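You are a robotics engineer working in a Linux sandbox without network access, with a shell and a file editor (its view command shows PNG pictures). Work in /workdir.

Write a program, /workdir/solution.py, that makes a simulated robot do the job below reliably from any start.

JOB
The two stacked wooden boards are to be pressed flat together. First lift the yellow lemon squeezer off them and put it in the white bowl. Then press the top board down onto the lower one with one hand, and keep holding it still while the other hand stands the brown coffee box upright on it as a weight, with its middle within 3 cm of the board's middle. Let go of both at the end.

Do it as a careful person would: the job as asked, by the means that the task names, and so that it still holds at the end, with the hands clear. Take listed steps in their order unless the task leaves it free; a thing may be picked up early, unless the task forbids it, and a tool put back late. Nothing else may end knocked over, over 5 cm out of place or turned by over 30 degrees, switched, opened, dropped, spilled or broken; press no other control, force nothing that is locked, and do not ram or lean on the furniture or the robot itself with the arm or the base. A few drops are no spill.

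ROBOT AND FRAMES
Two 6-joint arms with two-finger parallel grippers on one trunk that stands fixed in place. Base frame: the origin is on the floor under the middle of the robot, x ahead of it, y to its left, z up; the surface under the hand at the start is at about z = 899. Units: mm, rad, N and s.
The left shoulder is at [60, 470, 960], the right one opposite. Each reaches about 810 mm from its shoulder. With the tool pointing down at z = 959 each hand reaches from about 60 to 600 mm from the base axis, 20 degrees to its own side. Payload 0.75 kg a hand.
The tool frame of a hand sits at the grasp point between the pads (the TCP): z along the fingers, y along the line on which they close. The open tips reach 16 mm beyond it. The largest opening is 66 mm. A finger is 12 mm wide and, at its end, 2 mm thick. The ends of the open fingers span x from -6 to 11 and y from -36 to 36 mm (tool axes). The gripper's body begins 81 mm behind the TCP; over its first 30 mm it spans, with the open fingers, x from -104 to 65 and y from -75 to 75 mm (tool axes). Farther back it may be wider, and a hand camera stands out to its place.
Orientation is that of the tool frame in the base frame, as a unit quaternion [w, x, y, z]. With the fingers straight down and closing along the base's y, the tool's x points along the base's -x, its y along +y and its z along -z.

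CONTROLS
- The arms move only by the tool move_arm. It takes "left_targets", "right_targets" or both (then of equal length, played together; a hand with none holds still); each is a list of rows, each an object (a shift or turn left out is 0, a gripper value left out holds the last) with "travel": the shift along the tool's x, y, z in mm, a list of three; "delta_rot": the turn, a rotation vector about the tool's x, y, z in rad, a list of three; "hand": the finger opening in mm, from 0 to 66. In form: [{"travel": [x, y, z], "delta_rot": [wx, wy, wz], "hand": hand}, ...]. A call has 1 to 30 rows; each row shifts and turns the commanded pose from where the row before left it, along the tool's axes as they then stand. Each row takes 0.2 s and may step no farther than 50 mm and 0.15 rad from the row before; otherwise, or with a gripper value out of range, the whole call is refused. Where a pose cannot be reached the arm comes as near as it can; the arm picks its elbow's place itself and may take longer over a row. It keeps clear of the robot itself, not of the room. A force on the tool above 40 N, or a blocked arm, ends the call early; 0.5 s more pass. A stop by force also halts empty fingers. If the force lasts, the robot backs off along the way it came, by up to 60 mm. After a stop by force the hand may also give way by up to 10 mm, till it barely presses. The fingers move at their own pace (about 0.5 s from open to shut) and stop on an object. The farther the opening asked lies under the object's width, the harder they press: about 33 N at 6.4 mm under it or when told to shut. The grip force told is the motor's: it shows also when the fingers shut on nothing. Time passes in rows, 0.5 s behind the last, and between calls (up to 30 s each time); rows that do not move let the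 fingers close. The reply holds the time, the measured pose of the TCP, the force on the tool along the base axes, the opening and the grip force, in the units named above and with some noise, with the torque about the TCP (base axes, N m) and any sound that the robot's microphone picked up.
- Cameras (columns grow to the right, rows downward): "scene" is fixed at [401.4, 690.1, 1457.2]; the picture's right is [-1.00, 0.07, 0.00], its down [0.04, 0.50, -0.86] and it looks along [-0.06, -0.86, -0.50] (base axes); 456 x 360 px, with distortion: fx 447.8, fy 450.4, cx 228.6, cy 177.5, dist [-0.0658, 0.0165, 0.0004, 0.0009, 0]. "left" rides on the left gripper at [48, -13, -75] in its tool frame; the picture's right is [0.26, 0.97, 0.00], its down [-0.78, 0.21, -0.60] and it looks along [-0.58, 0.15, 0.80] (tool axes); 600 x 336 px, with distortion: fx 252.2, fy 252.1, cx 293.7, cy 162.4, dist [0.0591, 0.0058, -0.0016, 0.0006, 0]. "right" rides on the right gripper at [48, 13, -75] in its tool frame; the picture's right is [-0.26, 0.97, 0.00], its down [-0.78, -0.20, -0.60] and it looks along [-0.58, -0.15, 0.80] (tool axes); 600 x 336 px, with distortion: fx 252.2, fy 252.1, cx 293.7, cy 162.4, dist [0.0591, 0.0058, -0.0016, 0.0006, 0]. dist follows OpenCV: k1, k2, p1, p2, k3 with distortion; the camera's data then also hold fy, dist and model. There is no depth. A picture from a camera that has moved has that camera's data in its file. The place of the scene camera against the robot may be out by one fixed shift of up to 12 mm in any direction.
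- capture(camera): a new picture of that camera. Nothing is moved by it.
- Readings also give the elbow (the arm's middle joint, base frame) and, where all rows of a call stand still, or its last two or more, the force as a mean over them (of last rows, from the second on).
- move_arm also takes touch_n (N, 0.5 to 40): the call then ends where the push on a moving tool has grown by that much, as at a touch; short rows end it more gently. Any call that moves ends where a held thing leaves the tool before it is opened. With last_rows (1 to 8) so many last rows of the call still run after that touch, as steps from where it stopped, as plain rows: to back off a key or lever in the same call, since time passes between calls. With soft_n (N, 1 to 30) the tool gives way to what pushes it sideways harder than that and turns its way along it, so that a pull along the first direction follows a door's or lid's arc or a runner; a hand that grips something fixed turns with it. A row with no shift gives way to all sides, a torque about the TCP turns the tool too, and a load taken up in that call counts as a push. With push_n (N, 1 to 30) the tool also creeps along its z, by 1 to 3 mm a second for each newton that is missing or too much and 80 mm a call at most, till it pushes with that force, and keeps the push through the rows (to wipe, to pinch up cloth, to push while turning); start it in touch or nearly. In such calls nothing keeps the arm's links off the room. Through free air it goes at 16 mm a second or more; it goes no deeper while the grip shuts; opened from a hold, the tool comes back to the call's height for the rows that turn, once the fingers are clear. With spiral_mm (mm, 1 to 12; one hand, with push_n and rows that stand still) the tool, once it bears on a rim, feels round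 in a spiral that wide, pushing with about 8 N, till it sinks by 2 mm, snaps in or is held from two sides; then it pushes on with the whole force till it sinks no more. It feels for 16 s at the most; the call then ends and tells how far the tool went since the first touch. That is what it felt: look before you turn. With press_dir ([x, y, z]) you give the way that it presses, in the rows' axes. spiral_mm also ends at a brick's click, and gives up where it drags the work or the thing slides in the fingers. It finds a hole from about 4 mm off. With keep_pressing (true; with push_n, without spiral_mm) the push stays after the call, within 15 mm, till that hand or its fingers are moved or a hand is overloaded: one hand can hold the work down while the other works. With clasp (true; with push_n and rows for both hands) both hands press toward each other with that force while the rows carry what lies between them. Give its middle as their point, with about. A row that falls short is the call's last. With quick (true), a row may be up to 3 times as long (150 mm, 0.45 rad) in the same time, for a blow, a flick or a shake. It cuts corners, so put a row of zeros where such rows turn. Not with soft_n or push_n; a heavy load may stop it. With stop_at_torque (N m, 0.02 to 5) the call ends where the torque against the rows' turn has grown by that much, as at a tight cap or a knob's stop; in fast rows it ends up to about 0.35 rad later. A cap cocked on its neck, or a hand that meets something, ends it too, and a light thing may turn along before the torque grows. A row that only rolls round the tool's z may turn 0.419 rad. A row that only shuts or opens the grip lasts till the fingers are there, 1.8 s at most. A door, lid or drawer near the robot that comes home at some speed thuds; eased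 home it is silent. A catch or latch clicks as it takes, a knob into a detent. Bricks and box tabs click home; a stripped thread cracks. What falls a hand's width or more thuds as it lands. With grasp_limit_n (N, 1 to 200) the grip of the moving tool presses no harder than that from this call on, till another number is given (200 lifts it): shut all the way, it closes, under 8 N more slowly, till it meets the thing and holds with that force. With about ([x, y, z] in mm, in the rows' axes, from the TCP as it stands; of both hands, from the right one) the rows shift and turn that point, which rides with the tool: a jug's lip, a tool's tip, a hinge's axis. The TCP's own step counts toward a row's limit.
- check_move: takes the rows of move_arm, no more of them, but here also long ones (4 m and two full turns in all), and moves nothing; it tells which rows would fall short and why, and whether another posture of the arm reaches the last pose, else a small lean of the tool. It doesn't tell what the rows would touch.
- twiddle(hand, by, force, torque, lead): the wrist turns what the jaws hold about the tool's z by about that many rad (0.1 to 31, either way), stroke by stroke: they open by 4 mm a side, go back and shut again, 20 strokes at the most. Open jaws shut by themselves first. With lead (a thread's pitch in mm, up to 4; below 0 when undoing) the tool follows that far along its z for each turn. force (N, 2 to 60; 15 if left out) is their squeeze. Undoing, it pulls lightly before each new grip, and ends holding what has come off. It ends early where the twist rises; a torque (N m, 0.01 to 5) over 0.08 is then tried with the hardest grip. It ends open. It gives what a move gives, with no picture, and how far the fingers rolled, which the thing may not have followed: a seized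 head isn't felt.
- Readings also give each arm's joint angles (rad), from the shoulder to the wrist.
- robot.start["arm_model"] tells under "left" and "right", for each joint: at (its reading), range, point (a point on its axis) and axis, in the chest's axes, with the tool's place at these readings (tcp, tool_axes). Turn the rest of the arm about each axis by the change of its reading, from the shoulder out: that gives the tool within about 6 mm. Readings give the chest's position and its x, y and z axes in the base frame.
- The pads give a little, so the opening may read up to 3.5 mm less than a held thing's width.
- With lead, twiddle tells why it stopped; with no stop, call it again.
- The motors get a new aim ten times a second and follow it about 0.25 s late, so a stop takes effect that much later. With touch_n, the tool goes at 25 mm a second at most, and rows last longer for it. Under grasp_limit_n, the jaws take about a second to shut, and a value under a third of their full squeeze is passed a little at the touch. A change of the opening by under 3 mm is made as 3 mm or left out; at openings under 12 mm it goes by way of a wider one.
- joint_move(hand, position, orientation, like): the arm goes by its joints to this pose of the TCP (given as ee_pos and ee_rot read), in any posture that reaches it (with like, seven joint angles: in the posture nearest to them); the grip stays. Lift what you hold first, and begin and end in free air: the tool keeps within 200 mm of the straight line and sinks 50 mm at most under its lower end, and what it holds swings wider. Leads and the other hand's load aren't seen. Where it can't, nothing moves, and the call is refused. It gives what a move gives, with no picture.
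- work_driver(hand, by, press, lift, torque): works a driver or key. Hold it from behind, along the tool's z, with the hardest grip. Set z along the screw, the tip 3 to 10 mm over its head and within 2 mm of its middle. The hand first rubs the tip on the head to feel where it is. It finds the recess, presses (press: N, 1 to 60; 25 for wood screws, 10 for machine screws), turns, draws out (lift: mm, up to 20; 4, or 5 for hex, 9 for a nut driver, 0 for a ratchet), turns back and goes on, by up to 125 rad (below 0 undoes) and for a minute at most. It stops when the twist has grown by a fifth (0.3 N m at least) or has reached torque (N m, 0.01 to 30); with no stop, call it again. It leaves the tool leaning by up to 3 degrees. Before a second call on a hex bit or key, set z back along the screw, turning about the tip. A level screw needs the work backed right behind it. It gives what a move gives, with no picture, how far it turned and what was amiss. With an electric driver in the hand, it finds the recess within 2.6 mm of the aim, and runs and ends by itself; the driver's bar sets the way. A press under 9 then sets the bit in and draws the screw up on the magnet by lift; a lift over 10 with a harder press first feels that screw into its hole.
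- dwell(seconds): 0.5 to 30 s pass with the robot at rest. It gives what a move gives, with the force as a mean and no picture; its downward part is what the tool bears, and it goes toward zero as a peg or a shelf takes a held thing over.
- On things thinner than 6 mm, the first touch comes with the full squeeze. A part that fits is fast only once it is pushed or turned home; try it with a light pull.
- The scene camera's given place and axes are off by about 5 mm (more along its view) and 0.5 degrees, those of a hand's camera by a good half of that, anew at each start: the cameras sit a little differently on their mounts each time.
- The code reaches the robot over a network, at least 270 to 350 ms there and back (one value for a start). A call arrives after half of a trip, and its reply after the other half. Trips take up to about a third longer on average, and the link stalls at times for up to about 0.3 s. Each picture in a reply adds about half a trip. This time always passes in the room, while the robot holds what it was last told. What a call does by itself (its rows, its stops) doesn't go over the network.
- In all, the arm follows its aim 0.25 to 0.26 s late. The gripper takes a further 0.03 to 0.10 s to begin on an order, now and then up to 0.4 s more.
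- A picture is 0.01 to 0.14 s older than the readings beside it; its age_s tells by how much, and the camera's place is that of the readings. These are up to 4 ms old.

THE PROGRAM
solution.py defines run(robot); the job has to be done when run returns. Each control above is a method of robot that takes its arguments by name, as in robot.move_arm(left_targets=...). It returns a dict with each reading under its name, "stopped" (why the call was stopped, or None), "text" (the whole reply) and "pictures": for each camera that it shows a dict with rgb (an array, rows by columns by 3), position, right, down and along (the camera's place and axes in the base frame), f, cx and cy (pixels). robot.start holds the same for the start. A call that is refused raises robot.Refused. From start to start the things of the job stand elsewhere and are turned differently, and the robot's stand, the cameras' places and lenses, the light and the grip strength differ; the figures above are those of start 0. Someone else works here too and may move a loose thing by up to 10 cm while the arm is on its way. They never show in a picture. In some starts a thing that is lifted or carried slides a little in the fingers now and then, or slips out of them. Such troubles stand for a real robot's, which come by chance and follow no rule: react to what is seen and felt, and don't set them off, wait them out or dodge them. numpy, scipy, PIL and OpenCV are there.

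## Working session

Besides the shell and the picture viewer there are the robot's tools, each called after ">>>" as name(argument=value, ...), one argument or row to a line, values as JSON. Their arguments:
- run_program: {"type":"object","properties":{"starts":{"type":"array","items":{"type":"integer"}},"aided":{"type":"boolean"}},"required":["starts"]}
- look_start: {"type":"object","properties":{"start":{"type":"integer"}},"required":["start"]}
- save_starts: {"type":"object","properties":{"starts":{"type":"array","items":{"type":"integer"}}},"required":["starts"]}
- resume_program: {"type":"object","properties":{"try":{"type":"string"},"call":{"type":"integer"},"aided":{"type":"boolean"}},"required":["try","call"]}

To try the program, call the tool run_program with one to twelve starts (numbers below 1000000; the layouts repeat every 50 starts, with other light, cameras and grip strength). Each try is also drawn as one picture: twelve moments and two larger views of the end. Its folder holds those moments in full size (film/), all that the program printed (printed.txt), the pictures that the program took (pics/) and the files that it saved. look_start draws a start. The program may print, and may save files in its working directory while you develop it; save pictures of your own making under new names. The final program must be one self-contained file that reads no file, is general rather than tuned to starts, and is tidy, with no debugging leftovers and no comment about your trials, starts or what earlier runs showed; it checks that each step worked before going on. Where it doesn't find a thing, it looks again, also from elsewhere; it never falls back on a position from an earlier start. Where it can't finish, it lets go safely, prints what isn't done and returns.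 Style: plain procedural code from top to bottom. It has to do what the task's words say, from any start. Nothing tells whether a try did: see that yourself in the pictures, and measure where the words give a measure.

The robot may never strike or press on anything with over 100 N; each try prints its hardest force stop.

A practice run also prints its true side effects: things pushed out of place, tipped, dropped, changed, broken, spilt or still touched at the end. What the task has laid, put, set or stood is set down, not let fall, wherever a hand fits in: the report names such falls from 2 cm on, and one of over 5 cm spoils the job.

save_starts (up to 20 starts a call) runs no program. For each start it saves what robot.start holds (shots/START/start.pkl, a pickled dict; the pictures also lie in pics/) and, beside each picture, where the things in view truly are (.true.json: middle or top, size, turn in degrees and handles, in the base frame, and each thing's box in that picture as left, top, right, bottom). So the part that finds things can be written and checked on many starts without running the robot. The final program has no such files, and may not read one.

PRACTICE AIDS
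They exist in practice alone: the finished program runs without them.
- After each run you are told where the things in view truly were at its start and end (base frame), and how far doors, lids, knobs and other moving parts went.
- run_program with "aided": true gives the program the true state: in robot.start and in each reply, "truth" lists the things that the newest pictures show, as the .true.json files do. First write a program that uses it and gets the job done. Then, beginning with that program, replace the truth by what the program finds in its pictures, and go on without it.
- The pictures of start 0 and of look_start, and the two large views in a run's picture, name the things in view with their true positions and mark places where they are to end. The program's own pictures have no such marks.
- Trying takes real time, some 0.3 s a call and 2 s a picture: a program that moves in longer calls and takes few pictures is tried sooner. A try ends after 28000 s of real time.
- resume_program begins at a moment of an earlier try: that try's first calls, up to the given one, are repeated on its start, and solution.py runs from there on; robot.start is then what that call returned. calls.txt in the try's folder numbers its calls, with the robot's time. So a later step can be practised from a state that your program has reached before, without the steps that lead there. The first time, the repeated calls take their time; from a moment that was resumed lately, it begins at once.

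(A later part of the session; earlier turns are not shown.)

View /workdir/dev/s1.png

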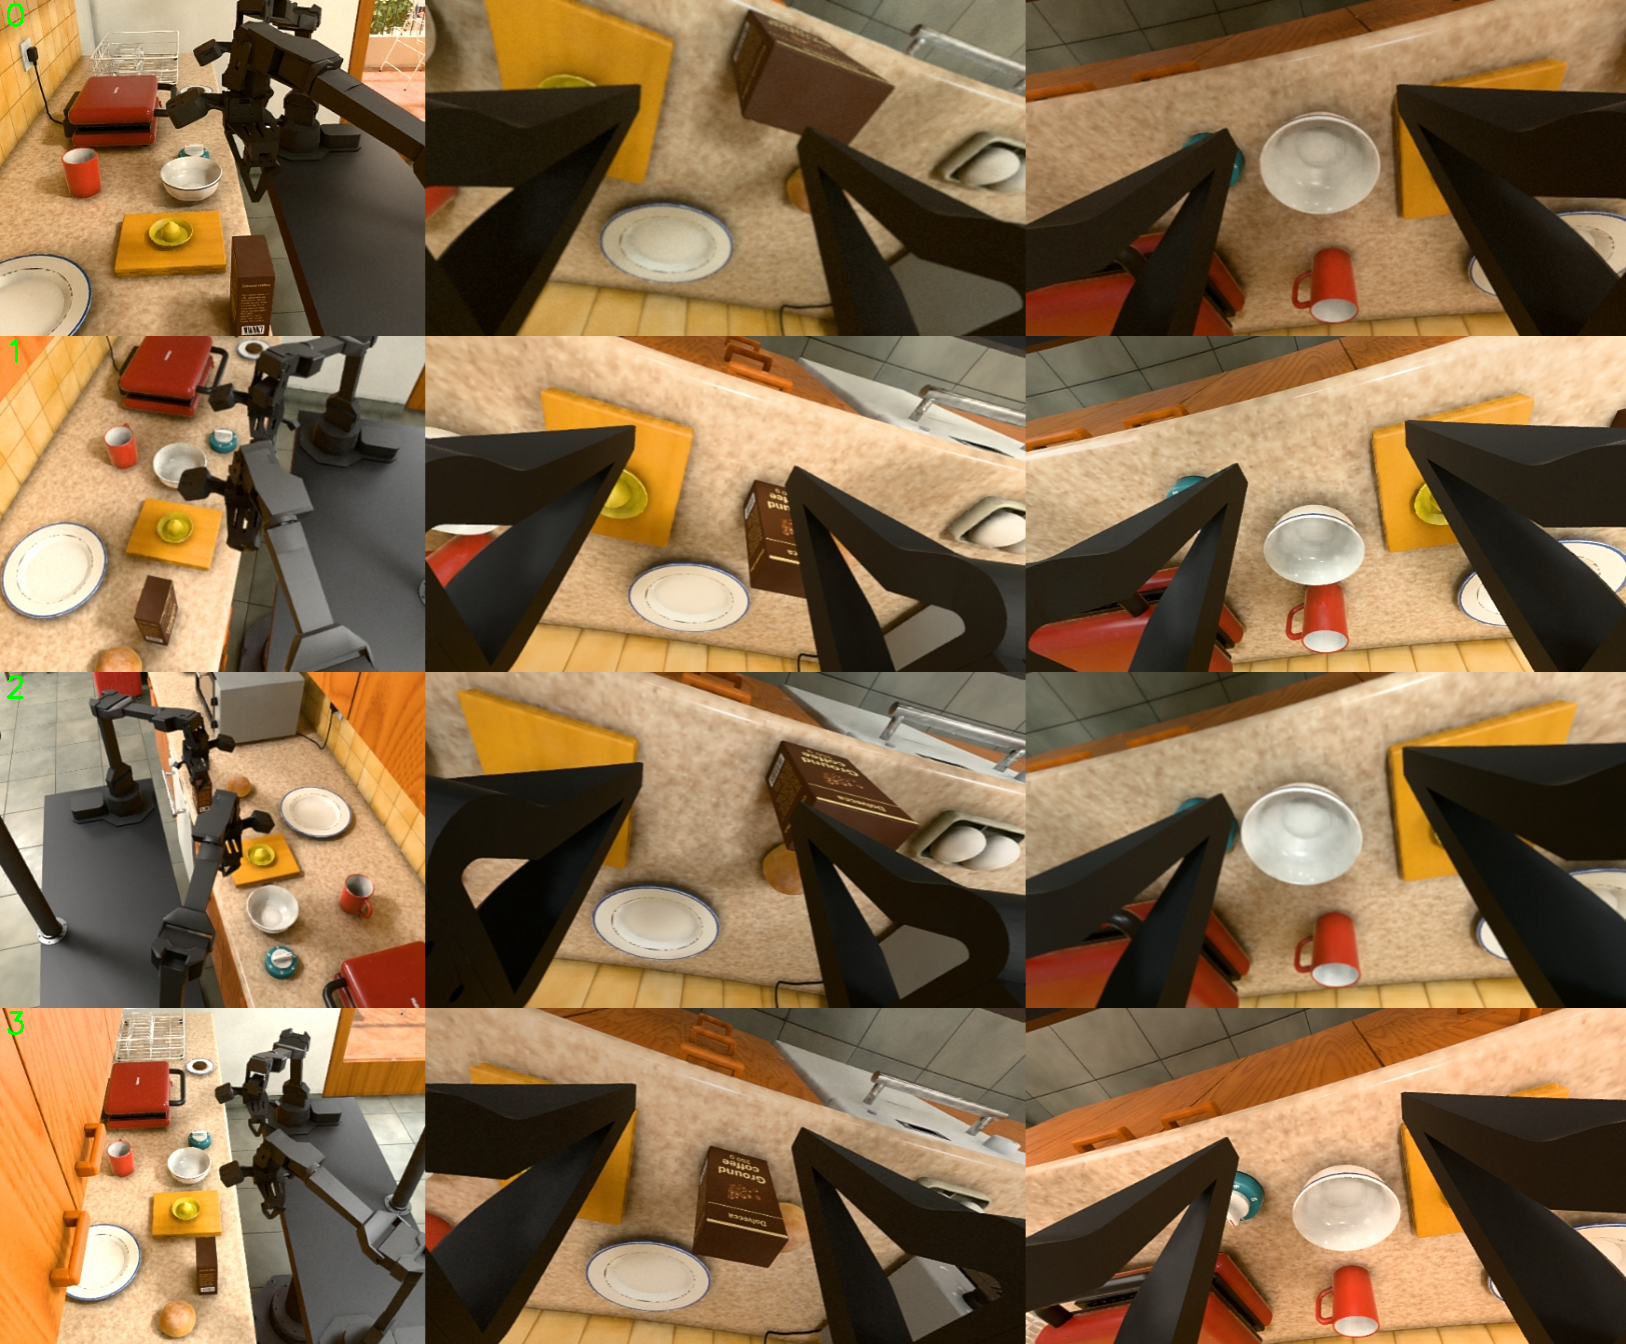

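View /workdir/dev/s2.png

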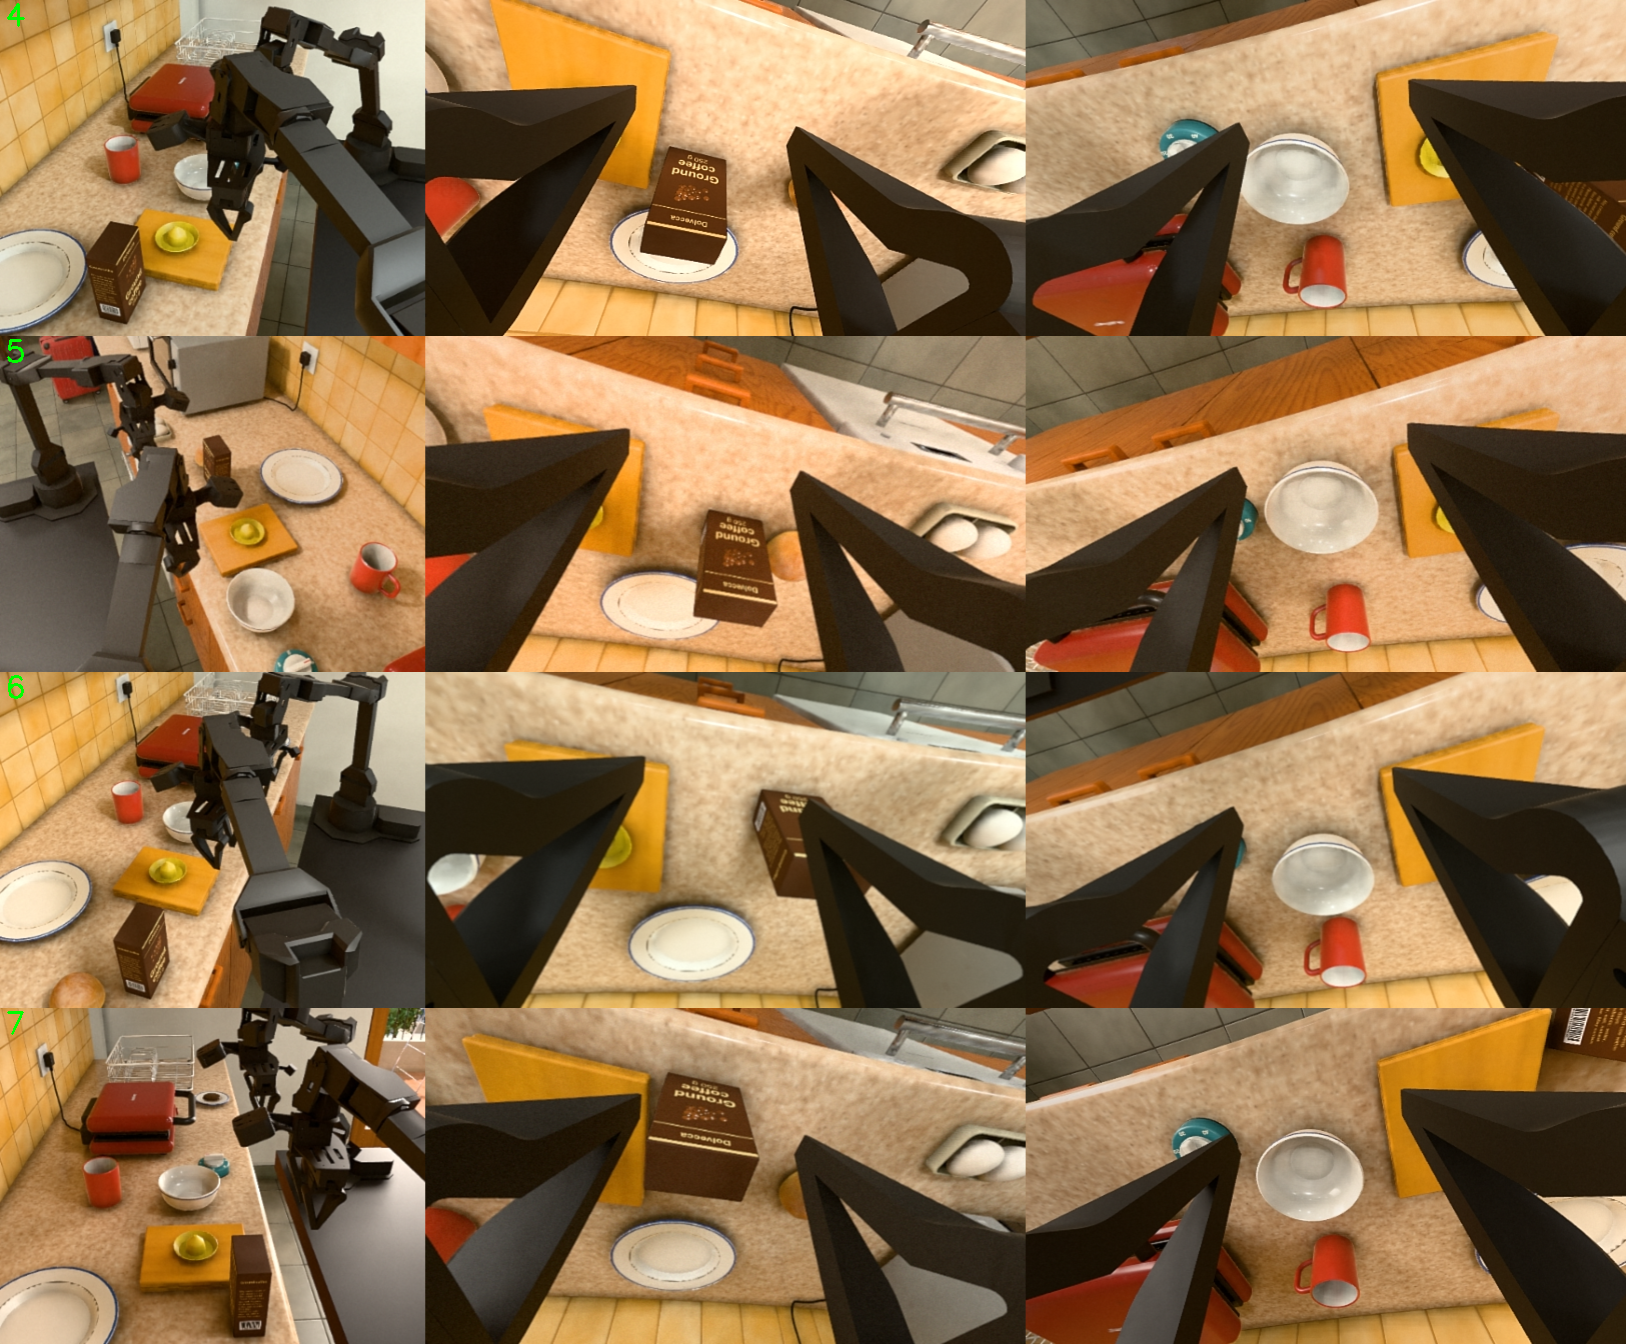

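View /workdir/dev/s3.png

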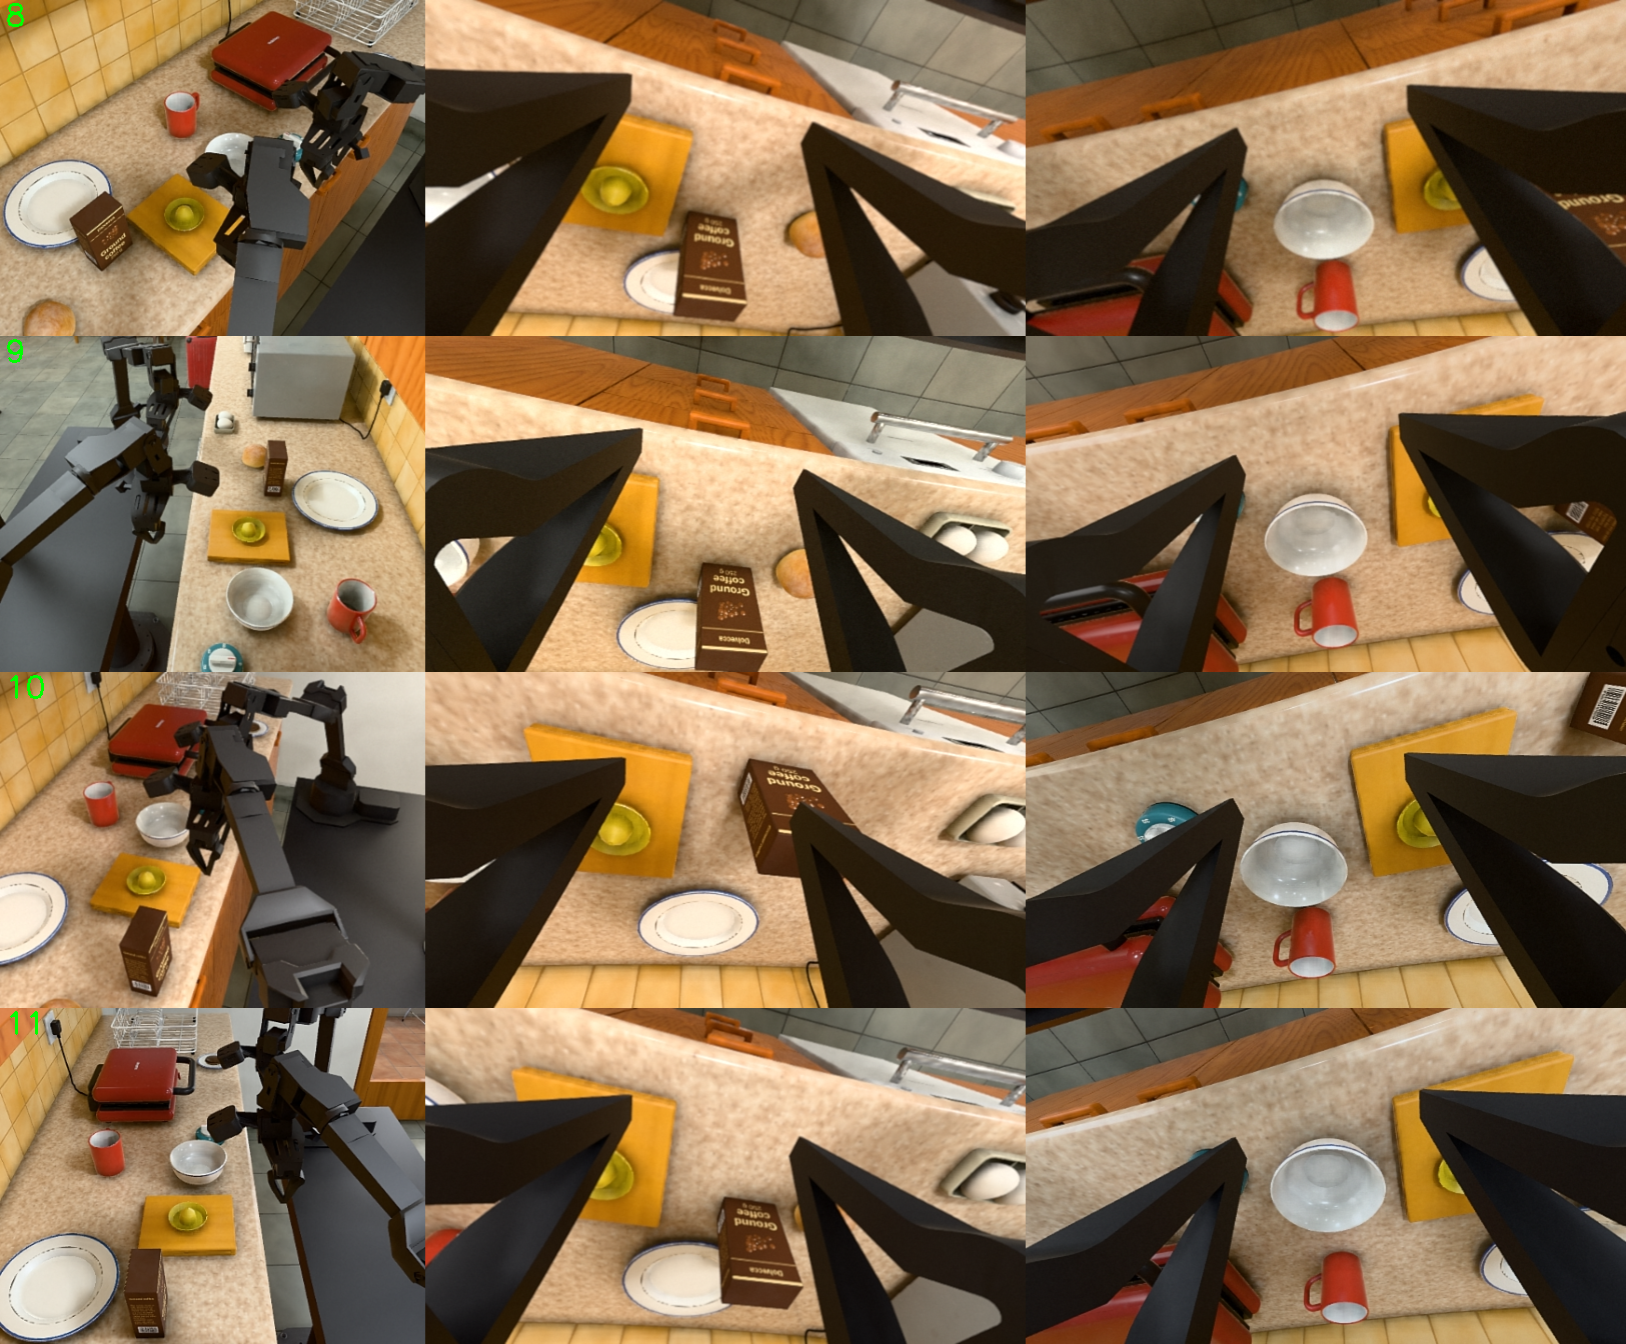

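View /workdir/dev/s4.png

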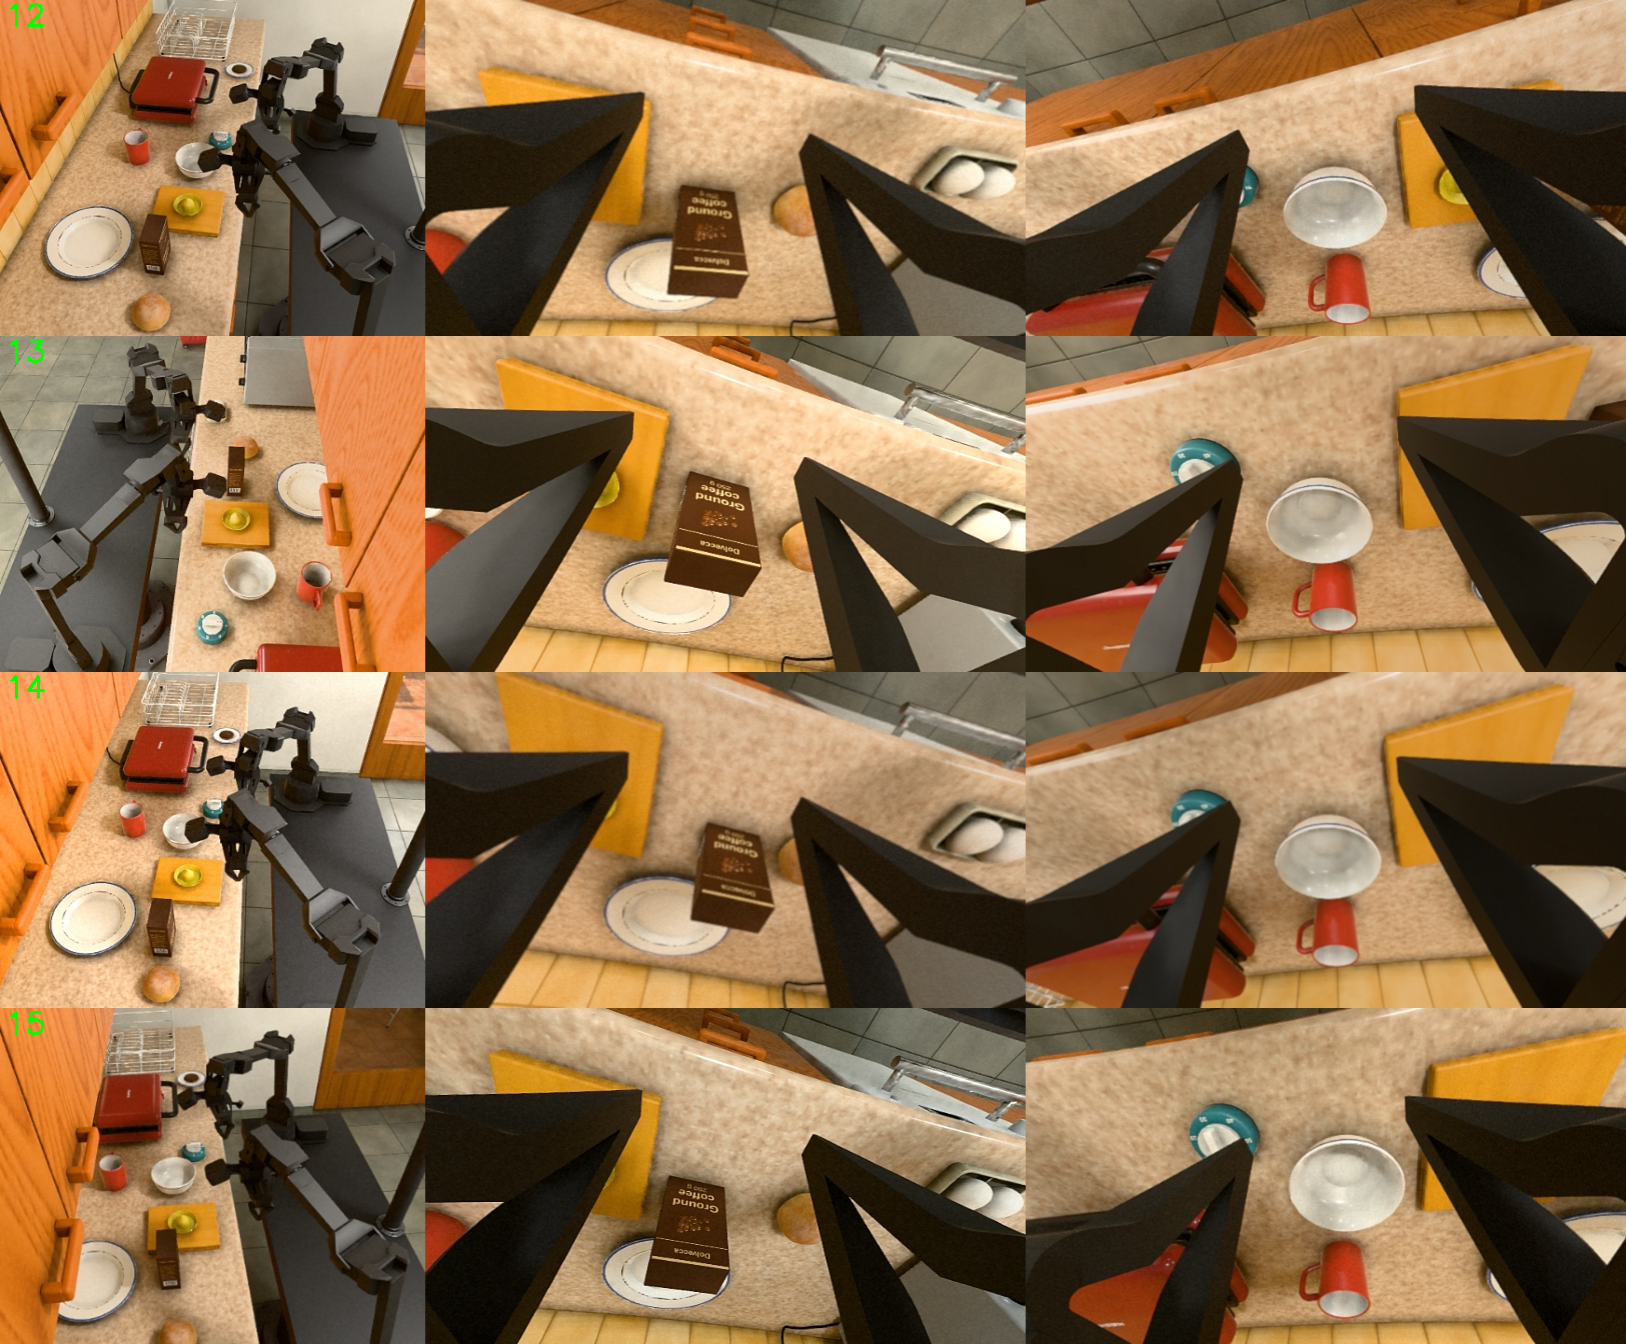

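View /workdir/dev/s5.png

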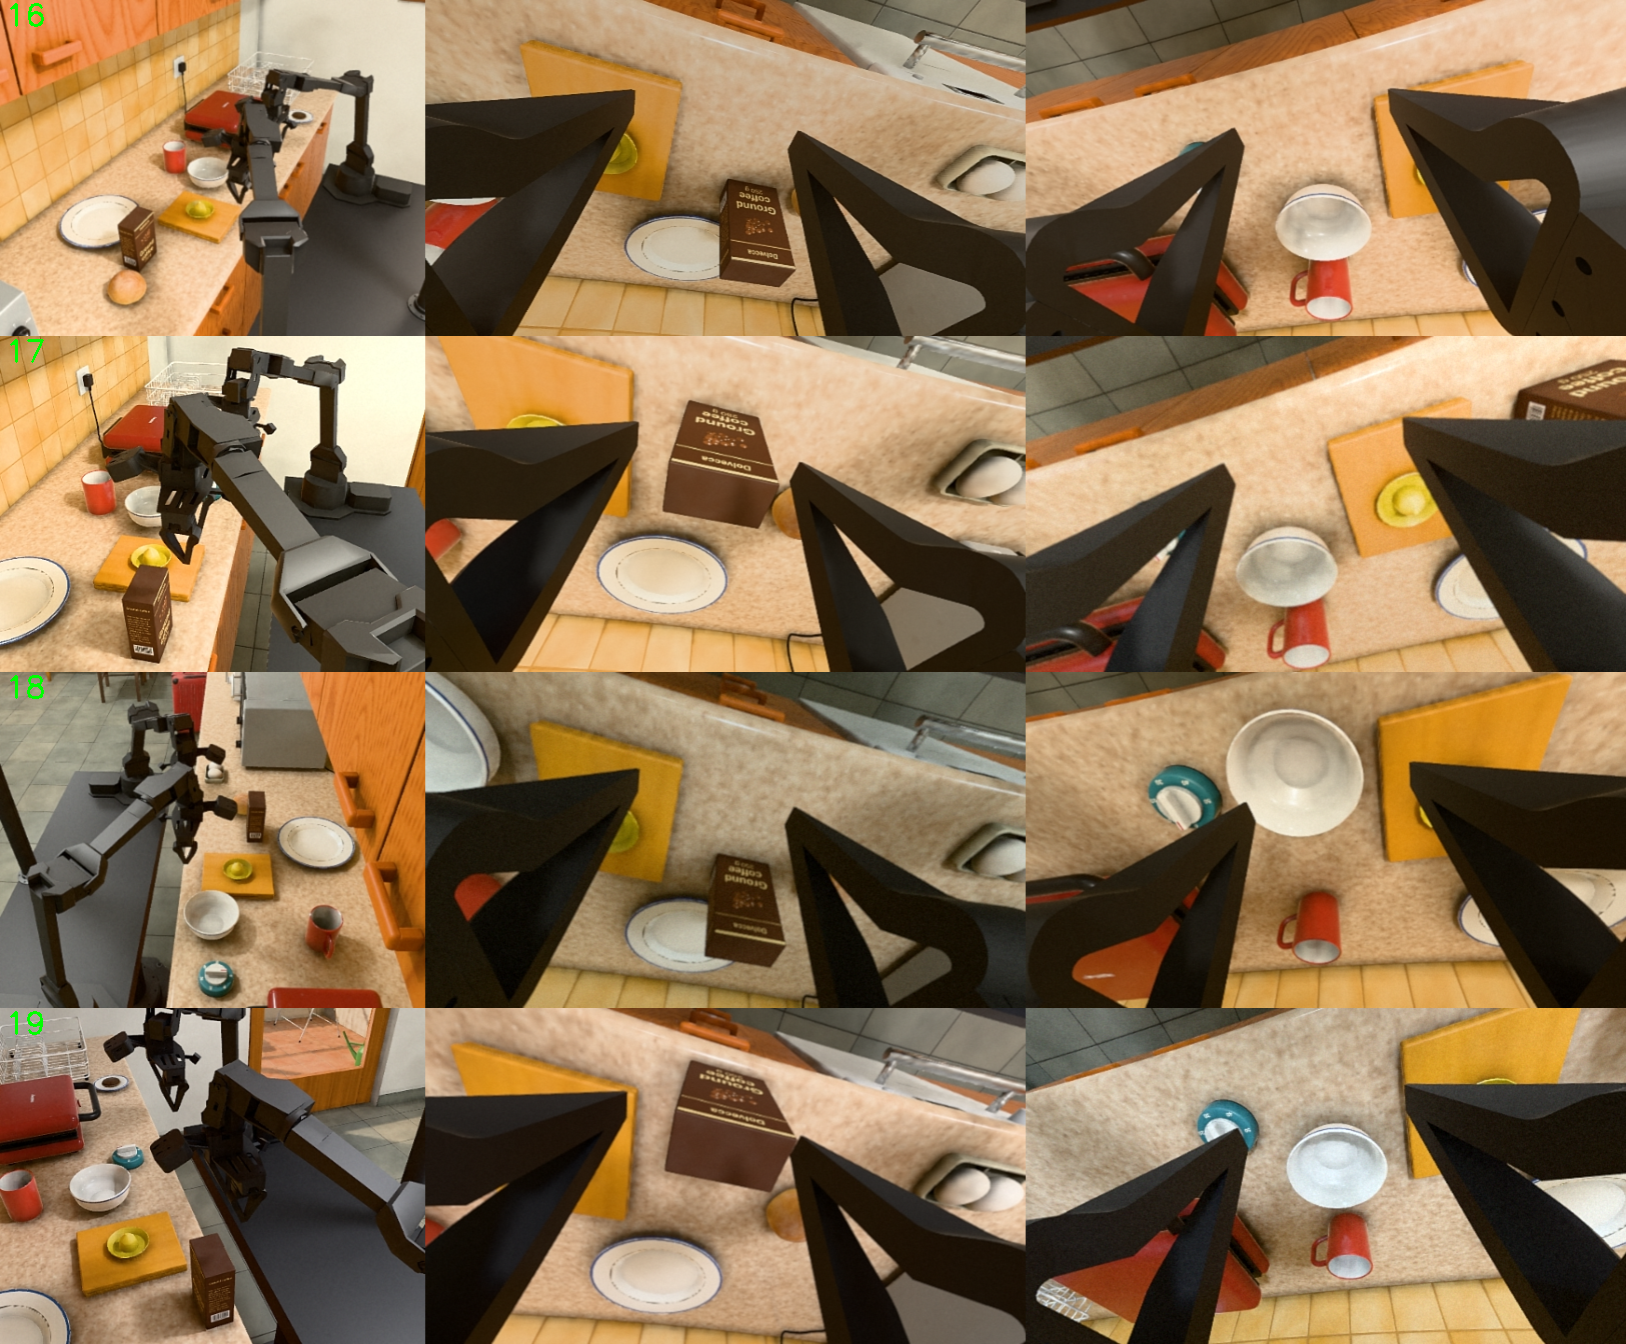

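```bash
cd /workdir; cat > dev/lib0.py <<'EOF'
import numpy as np, pickle, time
from scipy.spatial.transform import Rotation as Rot
LOG=[]
def pose(r,h):
    q=r[h+'_ee_rot']; return np.array(r[h+'_ee_pos'],float), Rot.from_quat([q[1],q[2],q[3],q[0]]).as_matrix()
def down(yaw=0.0):
    return Rot.from_euler('z',yaw,degrees=True).as_matrix()@np.diag([-1.,1,-1])
def rows_to(p0,R0,p1,R1,step=30,ang=0.12,hand=None):
    rv=Rot.from_matrix(R0.T@R1).as_rotvec()
    n=int(max(1,np.ceil(np.linalg.norm(p1-p0)/step),np.ceil(np.linalg.norm(rv)/ang)))
    rows=[];R=R0.copy()
    for i in range(n):
        d={'travel':(R.T@(p1-p0)/n).tolist(),'delta_rot':(rv/n).tolist()}
        if hand is not None: d['hand']=hand
        rows.append(d); R=R@Rot.from_rotvec(rv/n).as_matrix()
    return rows
def log(tag,r):
    LOG.append((tag,r)); pickle.dump(LOG,open('log.pkl','wb'))
    print('==',tag,'t',r.get('t'),r.get('stopped'),list(r.get('pictures',{}).keys()))
    for h in ('left','right'):
        if h+'_ee_pos' in r: print('  ',h,r[h+'_ee_pos'],r[h+'_ee_rot'],'F',r[h+'_wrist_force'],'w',r[h+'_gripper_width'],r[h+'_grip_force'])
    return r
EOF
cat dev/lib0.py > solution.py; cat >> solution.py <<'EOF'
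def run(robot):
    r=log('start',robot.start)
    T={}
    for t in r['truth']: T.setdefault(t['name'],t)
    print(r['truth'])
    sq=np.array(T['lemon squeezer']['centre']); bx=np.array(T['ground coffee box']['centre'])
    cmd={h:pose(r,h) for h in ('left','right')}
    def go(h,p,R,tag,**k):
        p=np.array(p,float)
        rows=rows_to(*cmd[h],p,R,hand=k.pop('hand',None))
        r=robot.move_arm(**{h+'_targets':rows},**k)
        cmd[h]=(p,R)
        log(tag,r); pm,Rm=pose(r,h)
        print('   err',np.round(pm-p,1),np.round(np.degrees(Rot.from_matrix(Rm@R.T).as_rotvec()),1))
        return r
    r=go('left',[bx[0],bx[1]+40,1150],down(-90),'left over box')
    print(r['text'])
    r=robot.capture(camera='scene'); log('cap',r); print(r['text'])
    r=go('left',[bx[0],bx[1],1100],down(-90),'left over box2')
    r=go('left',[bx[0],bx[1],1075],down(-90),'left over box3')
    r=go('left',[bx[0],bx[1]+40,1150],down(-90),'left over box')
    r=go('right',[sq[0]-80,sq[1],1120],down(0),'r1')
    r=go('right',[sq[0]-40,sq[1],1050],down(0),'r2')
    r=go('right',[sq[0],sq[1],1000],down(0),'r3')
    r=go('right',[sq[0]-30,sq[1],990],down(0),'r4')
    r=go('right',[sq[0]-30,sq[1],990],down(0),'r4 shut',hand=0)
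    r=log('dwell',robot.dwell(seconds=1))
    r=log('cap',robot.capture(camera='right'))
    r=go('right',[sq[0]-30,sq[1],990],down(0),'r4 open',hand=66)
    R=down(45)@Rot.from_euler('y',-35,degrees=True).as_matrix()
    r=go('right',[sq[0]-50,sq[1]-50,985],R,'r5')
    r=log('cap',robot.capture(camera='scene'))
    r=go('right',[sq[0]-80,sq[1]-100,1100],down(45),'r6')
EOF
```

```text
(no output)
```

>>> run_program(
  starts=[1],
  aided=true,
)

```text
start 1: the program ran to its end; ended at 25 s after 16 calls; force stops 0; side effects: none; picture: runs/002_start1/film.png
truly, at the start (base frame, mm): lemon squeezer middle [440.0, 0.0, 942.0], turned 90.0 degrees; cereal bowl middle [476.0, -184.0, 930.0], turned 9.0 degrees; wooden board middle [440.0, 0.0, 918.0], turned 180.0 degrees; ground coffee box middle [413.0, 218.0, 970.0], turned 90.0 degrees; wooden board middle [440.0, 0.0, 906.0], turned 180.0 degrees; kitchen timer dial middle [388.0, -330.0, 932.0], turned to 0.0 degrees (shut 0.0, open 327.0); kitchen timer middle [388.0, -330.0, 912.0], turned -90.0 degrees; bread roll middle [468.0, 330.0, 923.0]; red mug middle [650.0, -229.0, 946.0], turned -85.0 degrees
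truly, at the end (base frame, mm): lemon squeezer middle [440.0, 0.0, 942.0], turned 90.0 degrees; cereal bowl middle [476.0, -184.0, 930.0], turned 9.0 degrees; wooden board middle [440.0, 0.0, 918.0], turned 180.0 degrees; ground coffee box middle [413.0, 218.0, 970.0], turned 90.0 degrees; bread roll middle [468.0, 330.0, 923.0]; kitchen timer dial middle [388.0, -330.0, 932.0], turned to 0.0 degrees (shut 0.0, open 327.0); kitchen timer middle [388.0, -330.0, 912.0], turned -90.0 degrees; wooden board middle [440.0, 0.0, 906.0], turned 180.0 degrees; egg middle [361.0, 510.0, 924.0], turned -121.0 degrees; small egg tray middle [358.0, 530.0, 911.0], turned -90.0 degrees; dinner plate middle [688.0, 150.0, 912.0], turned -93.0 degrees; egg middle [362.0, 557.0, 924.0], turned -154.0 degrees; red mug middle [650.0, -229.0, 946.0], turned -85.0 degrees; cloth drawer middle [512.0, 155.0, 737.0], slid to -0.0 (shut 0.0, open 408.0); dishwasher start button middle [290.0, 450.0, 771.0], slid to -0.0 (shut 0.0, open 2.0)
truly, parts that move: kitchen timer dial turns from 0 (shut) to 327 (open) degrees: 0 at the start, 0 to 0 on the way, 0 at the end; cloth drawer slides from 0 (shut) to 408 (open) mm: -0 at the start, -0 to -0 on the way, -0 at the end; dishwasher start button slides from 0 (shut) to 2 (open) mm: -0 at the start, -0 to -0 on the way, -0 at the end
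 left [415.3, 257.2, 1136.6] [-0.011, 0.706, 0.708, -0.007] F [-1.7, -0.3, -8.6] w 66.0 0.1
   right [263.9, -118.9, 1121.6] [-0.001, -0.001, 1.0, -0.003] F [1.6, 1.8, 1.4] w 66.0 0.1
   err [  2.3  -0.8 -13.4] [0.3 1.5 0.2]
== r1 t 10.1 None []
   left [415.3, 257.4, 1138.3] [-0.009, 0.706, 0.708, -0.007] F [-1.0, 0.2, -7.6] w 66.0 0.1
   right [314.2, -56.3, 1123.1] [0.002, 0.0, 1.0, 0.001] F [-5.3, -7.7, -4.0] w 66.0 0.2
   err [-45.8 -56.3   3.1] [ 0.1 -0.2  0. ]
== r2 t 11.6 None []
   left [415.2, 257.5, 1138.8] [-0.009, 0.706, 0.708, -0.006] F [0.6, -0.9, -6.1] w 66.0 0.0
   right [356.8, -52.7, 1037.5] [-0.009, 0.001, 1.0, -0.013] F [16.2, 24.6, 8.9] w 66.0 0.0
   err [-43.2 -52.7 -12.5] [-1.5  1.  -0.1]
== r3 t 13.1 None []
   left [415.1, 257.6, 1139.4] [-0.009, 0.706, 0.708, -0.006] F [1.4, -0.7, -5.1] w 66.0 0.1
   right [393.7, -55.9, 1007.6] [0.002, 0.001, 1.0, 0.003] F [1.3, 2.5, 6.5] w 66.0 0.0
   err [-46.3 -55.9   7.6] [ 0.3 -0.2 -0.1]
== r4 t 14.3 None []
   left [415.1, 257.6, 1139.8] [-0.007, 0.706, 0.708, -0.006] F [1.4, -0.5, -4.2] w 66.0 0.1
   right [366.3, -54.9, 975.7] [-0.009, -0.001, 1.0, -0.014] F [17.4, 21.7, 3.8] w 66.0 0.0
   err [-43.7 -54.9 -14.3] [-1.6  1.   0.1]
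== r4 shut t 15.8 None []
   left [415.2, 257.7, 1140.3] [-0.007, 0.706, 0.708, -0.006] F [3.3, -2.4, -3.2] w 66.0 0.2
   right [365.8, -55.5, 975.3] [-0.009, -0.001, 1.0, -0.014] F [15.3, 21.1, 4.4] w 0.0 26.6
   err [-44.2 -55.5 -14.7] [-1.6  1.   0.1]
== dwell t 17.7 None []
   left [415.2, 257.8, 1140.8] [-0.007, 0.706, 0.708, -0.005] F [3.4, -3.3, -2.3] w 66.0 0.2
   right [365.6, -55.5, 975.5] [-0.009, -0.001, 1.0, -0.014] F [14.8, 19.7, 3.0] w 0.0 25.9
== cap t None None ['right']
== r4 open t 19.8 None []
   left [414.9, 258.1, 1141.0] [-0.006, 0.706, 0.708, -0.006] F [3.5, -2.4, -1.8] w 66.0 0.1
   right [365.3, -55.4, 975.9] [-0.01, -0.001, 1.0, -0.013] F [8.4, 11.2, -0.4] w 65.7 0.0
   err [-44.7 -55.4 -14.1] [-1.5  1.1  0.1]
== r5 t 22.4 None []
   left [414.8, 258.2, 1141.5] [-0.006, 0.706, 0.708, -0.005] F [3.6, -2.4, -1.3] w 66.0 0.0
   right [344.7, -105.0, 976.9] [0.267, -0.364, 0.886, 0.107] F [7.8, 13.4, -0.5] w 65.7 0.1
   err [-45.3 -55.   -8.1] [-1.3  0.9 -0.4]
== cap t None None ['scene']
== r6 t 25.1 None []
   left [414.6, 258.2, 1141.9] [-0.006, 0.706, 0.708, -0.005] F [3.3, -2.5, -0.2] w 66.0 0.0
   right [311.9, -158.8, 1101.2] [0.005, -0.382, 0.924, 0.003] F [-10.8, -11.8, -9.5] w 65.7 0.1
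   err [-48.1 -58.8   1.2] [ 0.5 -0.4 -0.1]
```

```bash
cd /workdir; ls -R runs | head -40; cat runs/002_start1/printed.txt | cut -c1-400; cat runs/002_start1/calls.txt | cut -c1-200
```

```text
runs:
002_start1

runs/002_start1:
calls.txt
film
film.png
log.pkl
pics
printed.txt
solution.py

runs/002_start1/film:
00_0s.png
01_4s.png
02_4s.png
03_10s.png
04_10s.png
05_16s.png
06_16s.png
07_22s.png
08_22s.png
09_23s.png
10_23s.png
11_25s.png

runs/002_start1/pics:
000_left.json
000_left.png
000_right.json
000_right.png
000_scene.json
000_scene.png
002_scene.json
002_scene.png
014_right.json
014_right.png
018_scene.json
018_scene.png
== start t 0.0 None ['scene', 'right', 'left']
   left [272.9, 98.5, 1121.1] [-0.004, 0.001, 1.0, 0.005] F [-0.3, 1.1, -1.0] w 66.0 0.0
   right [264.0, -119.2, 1121.7] [-0.002, 0.0, 1.0, -0.003] F [-0.6, 0.8, 0.0] w 66.0 0.0
[{'name': 'lemon squeezer', 'centre': [440.0, 0.0, 942.0], 'size': [84.0, 84.0, 36.0], 'yaw': 90.0, 'tilt': 0, 'foot_top_z': [924.0, 960.0]}, {'name': 'cereal bowl', 'centre': [476.0, -184.0, 930.0], 'size': [140.0, 136.0, 59.0], 'yaw': 9.0, 'tilt': 0, 'foot_top_z': [900.0, 959.0]}, {'name': 'wooden board', 'centre': [440.0, 0.0, 918.0], 'size': [200.0, 160.0, 12.0], 'yaw': 180.0, 'tilt': 0, 'foot
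== left over box t 3.5 None []
   left [410.5, 258.5, 1151.3] [0.003, 0.705, 0.709, -0.003] F [-13.4, 7.3, -10.6] w 66.0 0.1
   right [264.0, -119.0, 1121.6] [-0.002, -0.001, 1.0, -0.003] F [1.9, 2.9, 2.3] w 66.0 0.0
   err [-2.5  0.5  1.3] [-0.5 -0.   0.3]
t: 3.5
left_ee_pos: [410.5, 258.5, 1151.3]
left_ee_rot: [0.003, 0.705, 0.709, -0.003]
left_wrist_force: [-13.4, 7.3, -10.6]
left_ft_torque: [0.08, 0.11, 0.05]
left_gripper_width: 66.0
left_grip_force: 0.1
left_joint angles: [0.539, 0.248, 0.0, 0.93, 0.009, 1.96, -1.025]
left_elbow: [173.0, 402.9, 1236.0]
right_ee_pos: [264.0, -119.0, 1121.6]
right_ee_rot: [-0.002, -0.001, 1.0, -0.003]
right_wrist_force: [1.9, 2.9, 2.3]
right_ft_torque: [-0.23, 0.19, 0.05]
right_gripper_width: 66.0
right_grip_force: 0.0
right_joint angles: [1.044, 0.201, 0.0, 1.103, 0.0, 1.847, 1.042]
right_elbow: [119.0, -368.0, 1242.0]
left joints allow a turn about the tool's z of: [1.92, -4.014]
chest position: [0.0, -0.0, 960.0]
chest axes: [[1.0, 0.0, 0.0], [0.0, 1.0, 0.0], [0.0, 0.0, 1.0]]
== cap t None None ['scene']
taken
== left over box2 t 5.6 None []
   left [412.7, 221.7, 1107.8] [0.01, 0.707, 0.707, -0.002] F [2.9, -1.6, 6.1] w 66.0 0.2
   right [263.9, -119.0, 1121.6] [-0.001, -0.001, 1.0, -0.003] F [1.6, 2.8, 2.8] w 66.0 0.0
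   err [-0.3  3.7  7.8] [-1.  -0.6 -0. ]
== left over box3 t 6.7 None []
   left [413.8, 219.7, 1074.6] [-0.001, 0.707, 0.707, -0.004] F [10.6, -5.4, 6.8] w 66.0 0.0
   right [263.9, -119.0, 1121.6] [-0.001, -0.001, 1.0, -0.003] F [1.3, 2.3, 2.9] w 66.0 0.0
   err [ 0.8  1.7 -0.4] [-0.2  0.4 -0. ]
== left over box t 8.4 None []
   left [415.3, 257.2, 1136.6] [-0.011, 0.706, 0.708, -0.007] F [-1.7, -0.3, -8.6] w 66.0 0.1
   right [263.9, -118.9, 1121.6] [-0.001, -0.001, 1.0, -0.003] F [1.6, 1.8, 1.4] w 66.0 0.1
   err [  2.3  -0.8 -13.4] [0.3 1.5 0.2]
== r1 t 10.1 None []
   left [415.3, 257.4, 1138.3] [-0.009, 0.706, 0.708, -0.007] F [-1.0, 0.2, -7.6] w 66.0 0.1
   right [314.2, -56.3, 1123.1] [0.002, 0.0, 1.0, 0.001] F [-5.3, -7.7, -4.0] w 66.0 0.2
   err [-45.8 -56.3   3.1] [ 0.1 -0.2  0. ]
== r2 t 11.6 None []
   left [415.2, 257.5, 1138.8] [-0.009, 0.706, 0.708, -0.006] F [0.6, -0.9, -6.1] w 66.0 0.0
   right [356.8, -52.7, 1037.5] [-0.009, 0.001, 1.0, -0.013] F [16.2, 24.6, 8.9] w 66.0 0.0
   err [-43.2 -52.7 -12.5] [-1.5  1.  -0.1]
== r3 t 13.1 None []
   left [415.1, 257.6, 1139.4] [-0.009, 0.706, 0.708, -0.006] F [1.4, -0.7, -5.1] w 66.0 0.1
   right [393.7, -55.9, 1007.6] [0.002, 0.001, 1.0, 0.003] F [1.3, 2.5, 6.5] w 66.0 0.0
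   err [-46.3 -55.9   7.6] [ 0.3 -0.2 -0.1]
== r4 t 14.3 None []
   left [415.1, 257.6, 1139.8] [-0.007, 0.706, 0.708, -0.006] F [1.4, -0.5, -4.2] w 66.0 0.1
   right [366.3, -54.9, 975.7] [-0.009, -0.001, 1.0, -0.014] F [17.4, 21.7, 3.8] w 66.0 0.0
   err [-43.7 -54.9 -14.3] [-1.6  1.   0.1]
== r4 shut t 15.8 None []
   left [415.2, 257.7, 1140.3] [-0.007, 0.706, 0.708, -0.006] F [3.3, -2.4, -3.2] w 66.0 0.2
   right [365.8, -55.5, 975.3] [-0.009, -0.001, 1.0, -0.014] F [15.3, 21.1, 4.4] w 0.0 26.6
   err [-44.2 -55.5 -14.7] [-1.6  1.   0.1]
== dwell t 17.7 None []
   left [415.2, 257.8, 1140.8] [-0.007, 0.706, 0.708, -0.005] F [3.4, -3.3, -2.3] w 66.0 0.2
   right [365.6, -55.5, 975.5] [-0.009, -0.001, 1.0, -0.014] F [14.8, 19.7, 3.0] w 0.0 25.9
== cap t None None ['right']
== r4 open t 19.8 None []
   left [414.9, 258.1, 1141.0] [-0.006, 0.706, 0.708, -0.006] F [3.5, -2.4, -1.8] w 66.0 0.1
   right [365.3, -55.4, 975.9] [-0.01, -0.001, 1.0, -0.013] F [8.4, 11.2, -0.4] w 65.7 0.0
   err [-44.7 -55.4 -14.1] [-1.5  1.1  0.1]
== r5 t 22.4 None []
   left [414.8, 258.2, 1141.5] [-0.006, 0.706, 0.708, -0.005] F [3.6, -2.4, -1.3] w 66.0 0.0
   right [344.7, -105.0, 976.9] [0.267, -0.364, 0.886, 0.107] F [7.8, 13.4, -0.5] w 65.7 0.1
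   err [-45.3 -55.   -8.1] [-1.3  0.9 -0.4]
== cap t None None ['scene']
== r6 t 25.1 None []
   left [414.6, 258.2, 1141.9] [-0.006, 0.706, 0.708, -0.005] F [3.3, -2.5, -0.2] w 66.0 0.0
   right [311.9, -158.8, 1101.2] [0.005, -0.382, 0.924, 0.003] F [-10.8, -11.8, -9.5] w 65.7 0.1
   err [-48.1 -58.8   1.2] [ 0.5 -0.4 -0.1]
1 3.5 s move_arm
2 3.9 s capture
3 5.6 s move_arm
4 6.7 s move_arm
5 8.4 s move_arm
6 10.1 s move_arm
7 11.6 s move_arm
8 13.1 s move_arm
9 14.3 s move_arm
10 15.8 s move_arm
11 17.7 s dwell
12 18.1 s capture
13 19.8 s move_arm
14 22.4 s move_arm
15 22.8 s capture
16 25.1 s move_arm
```

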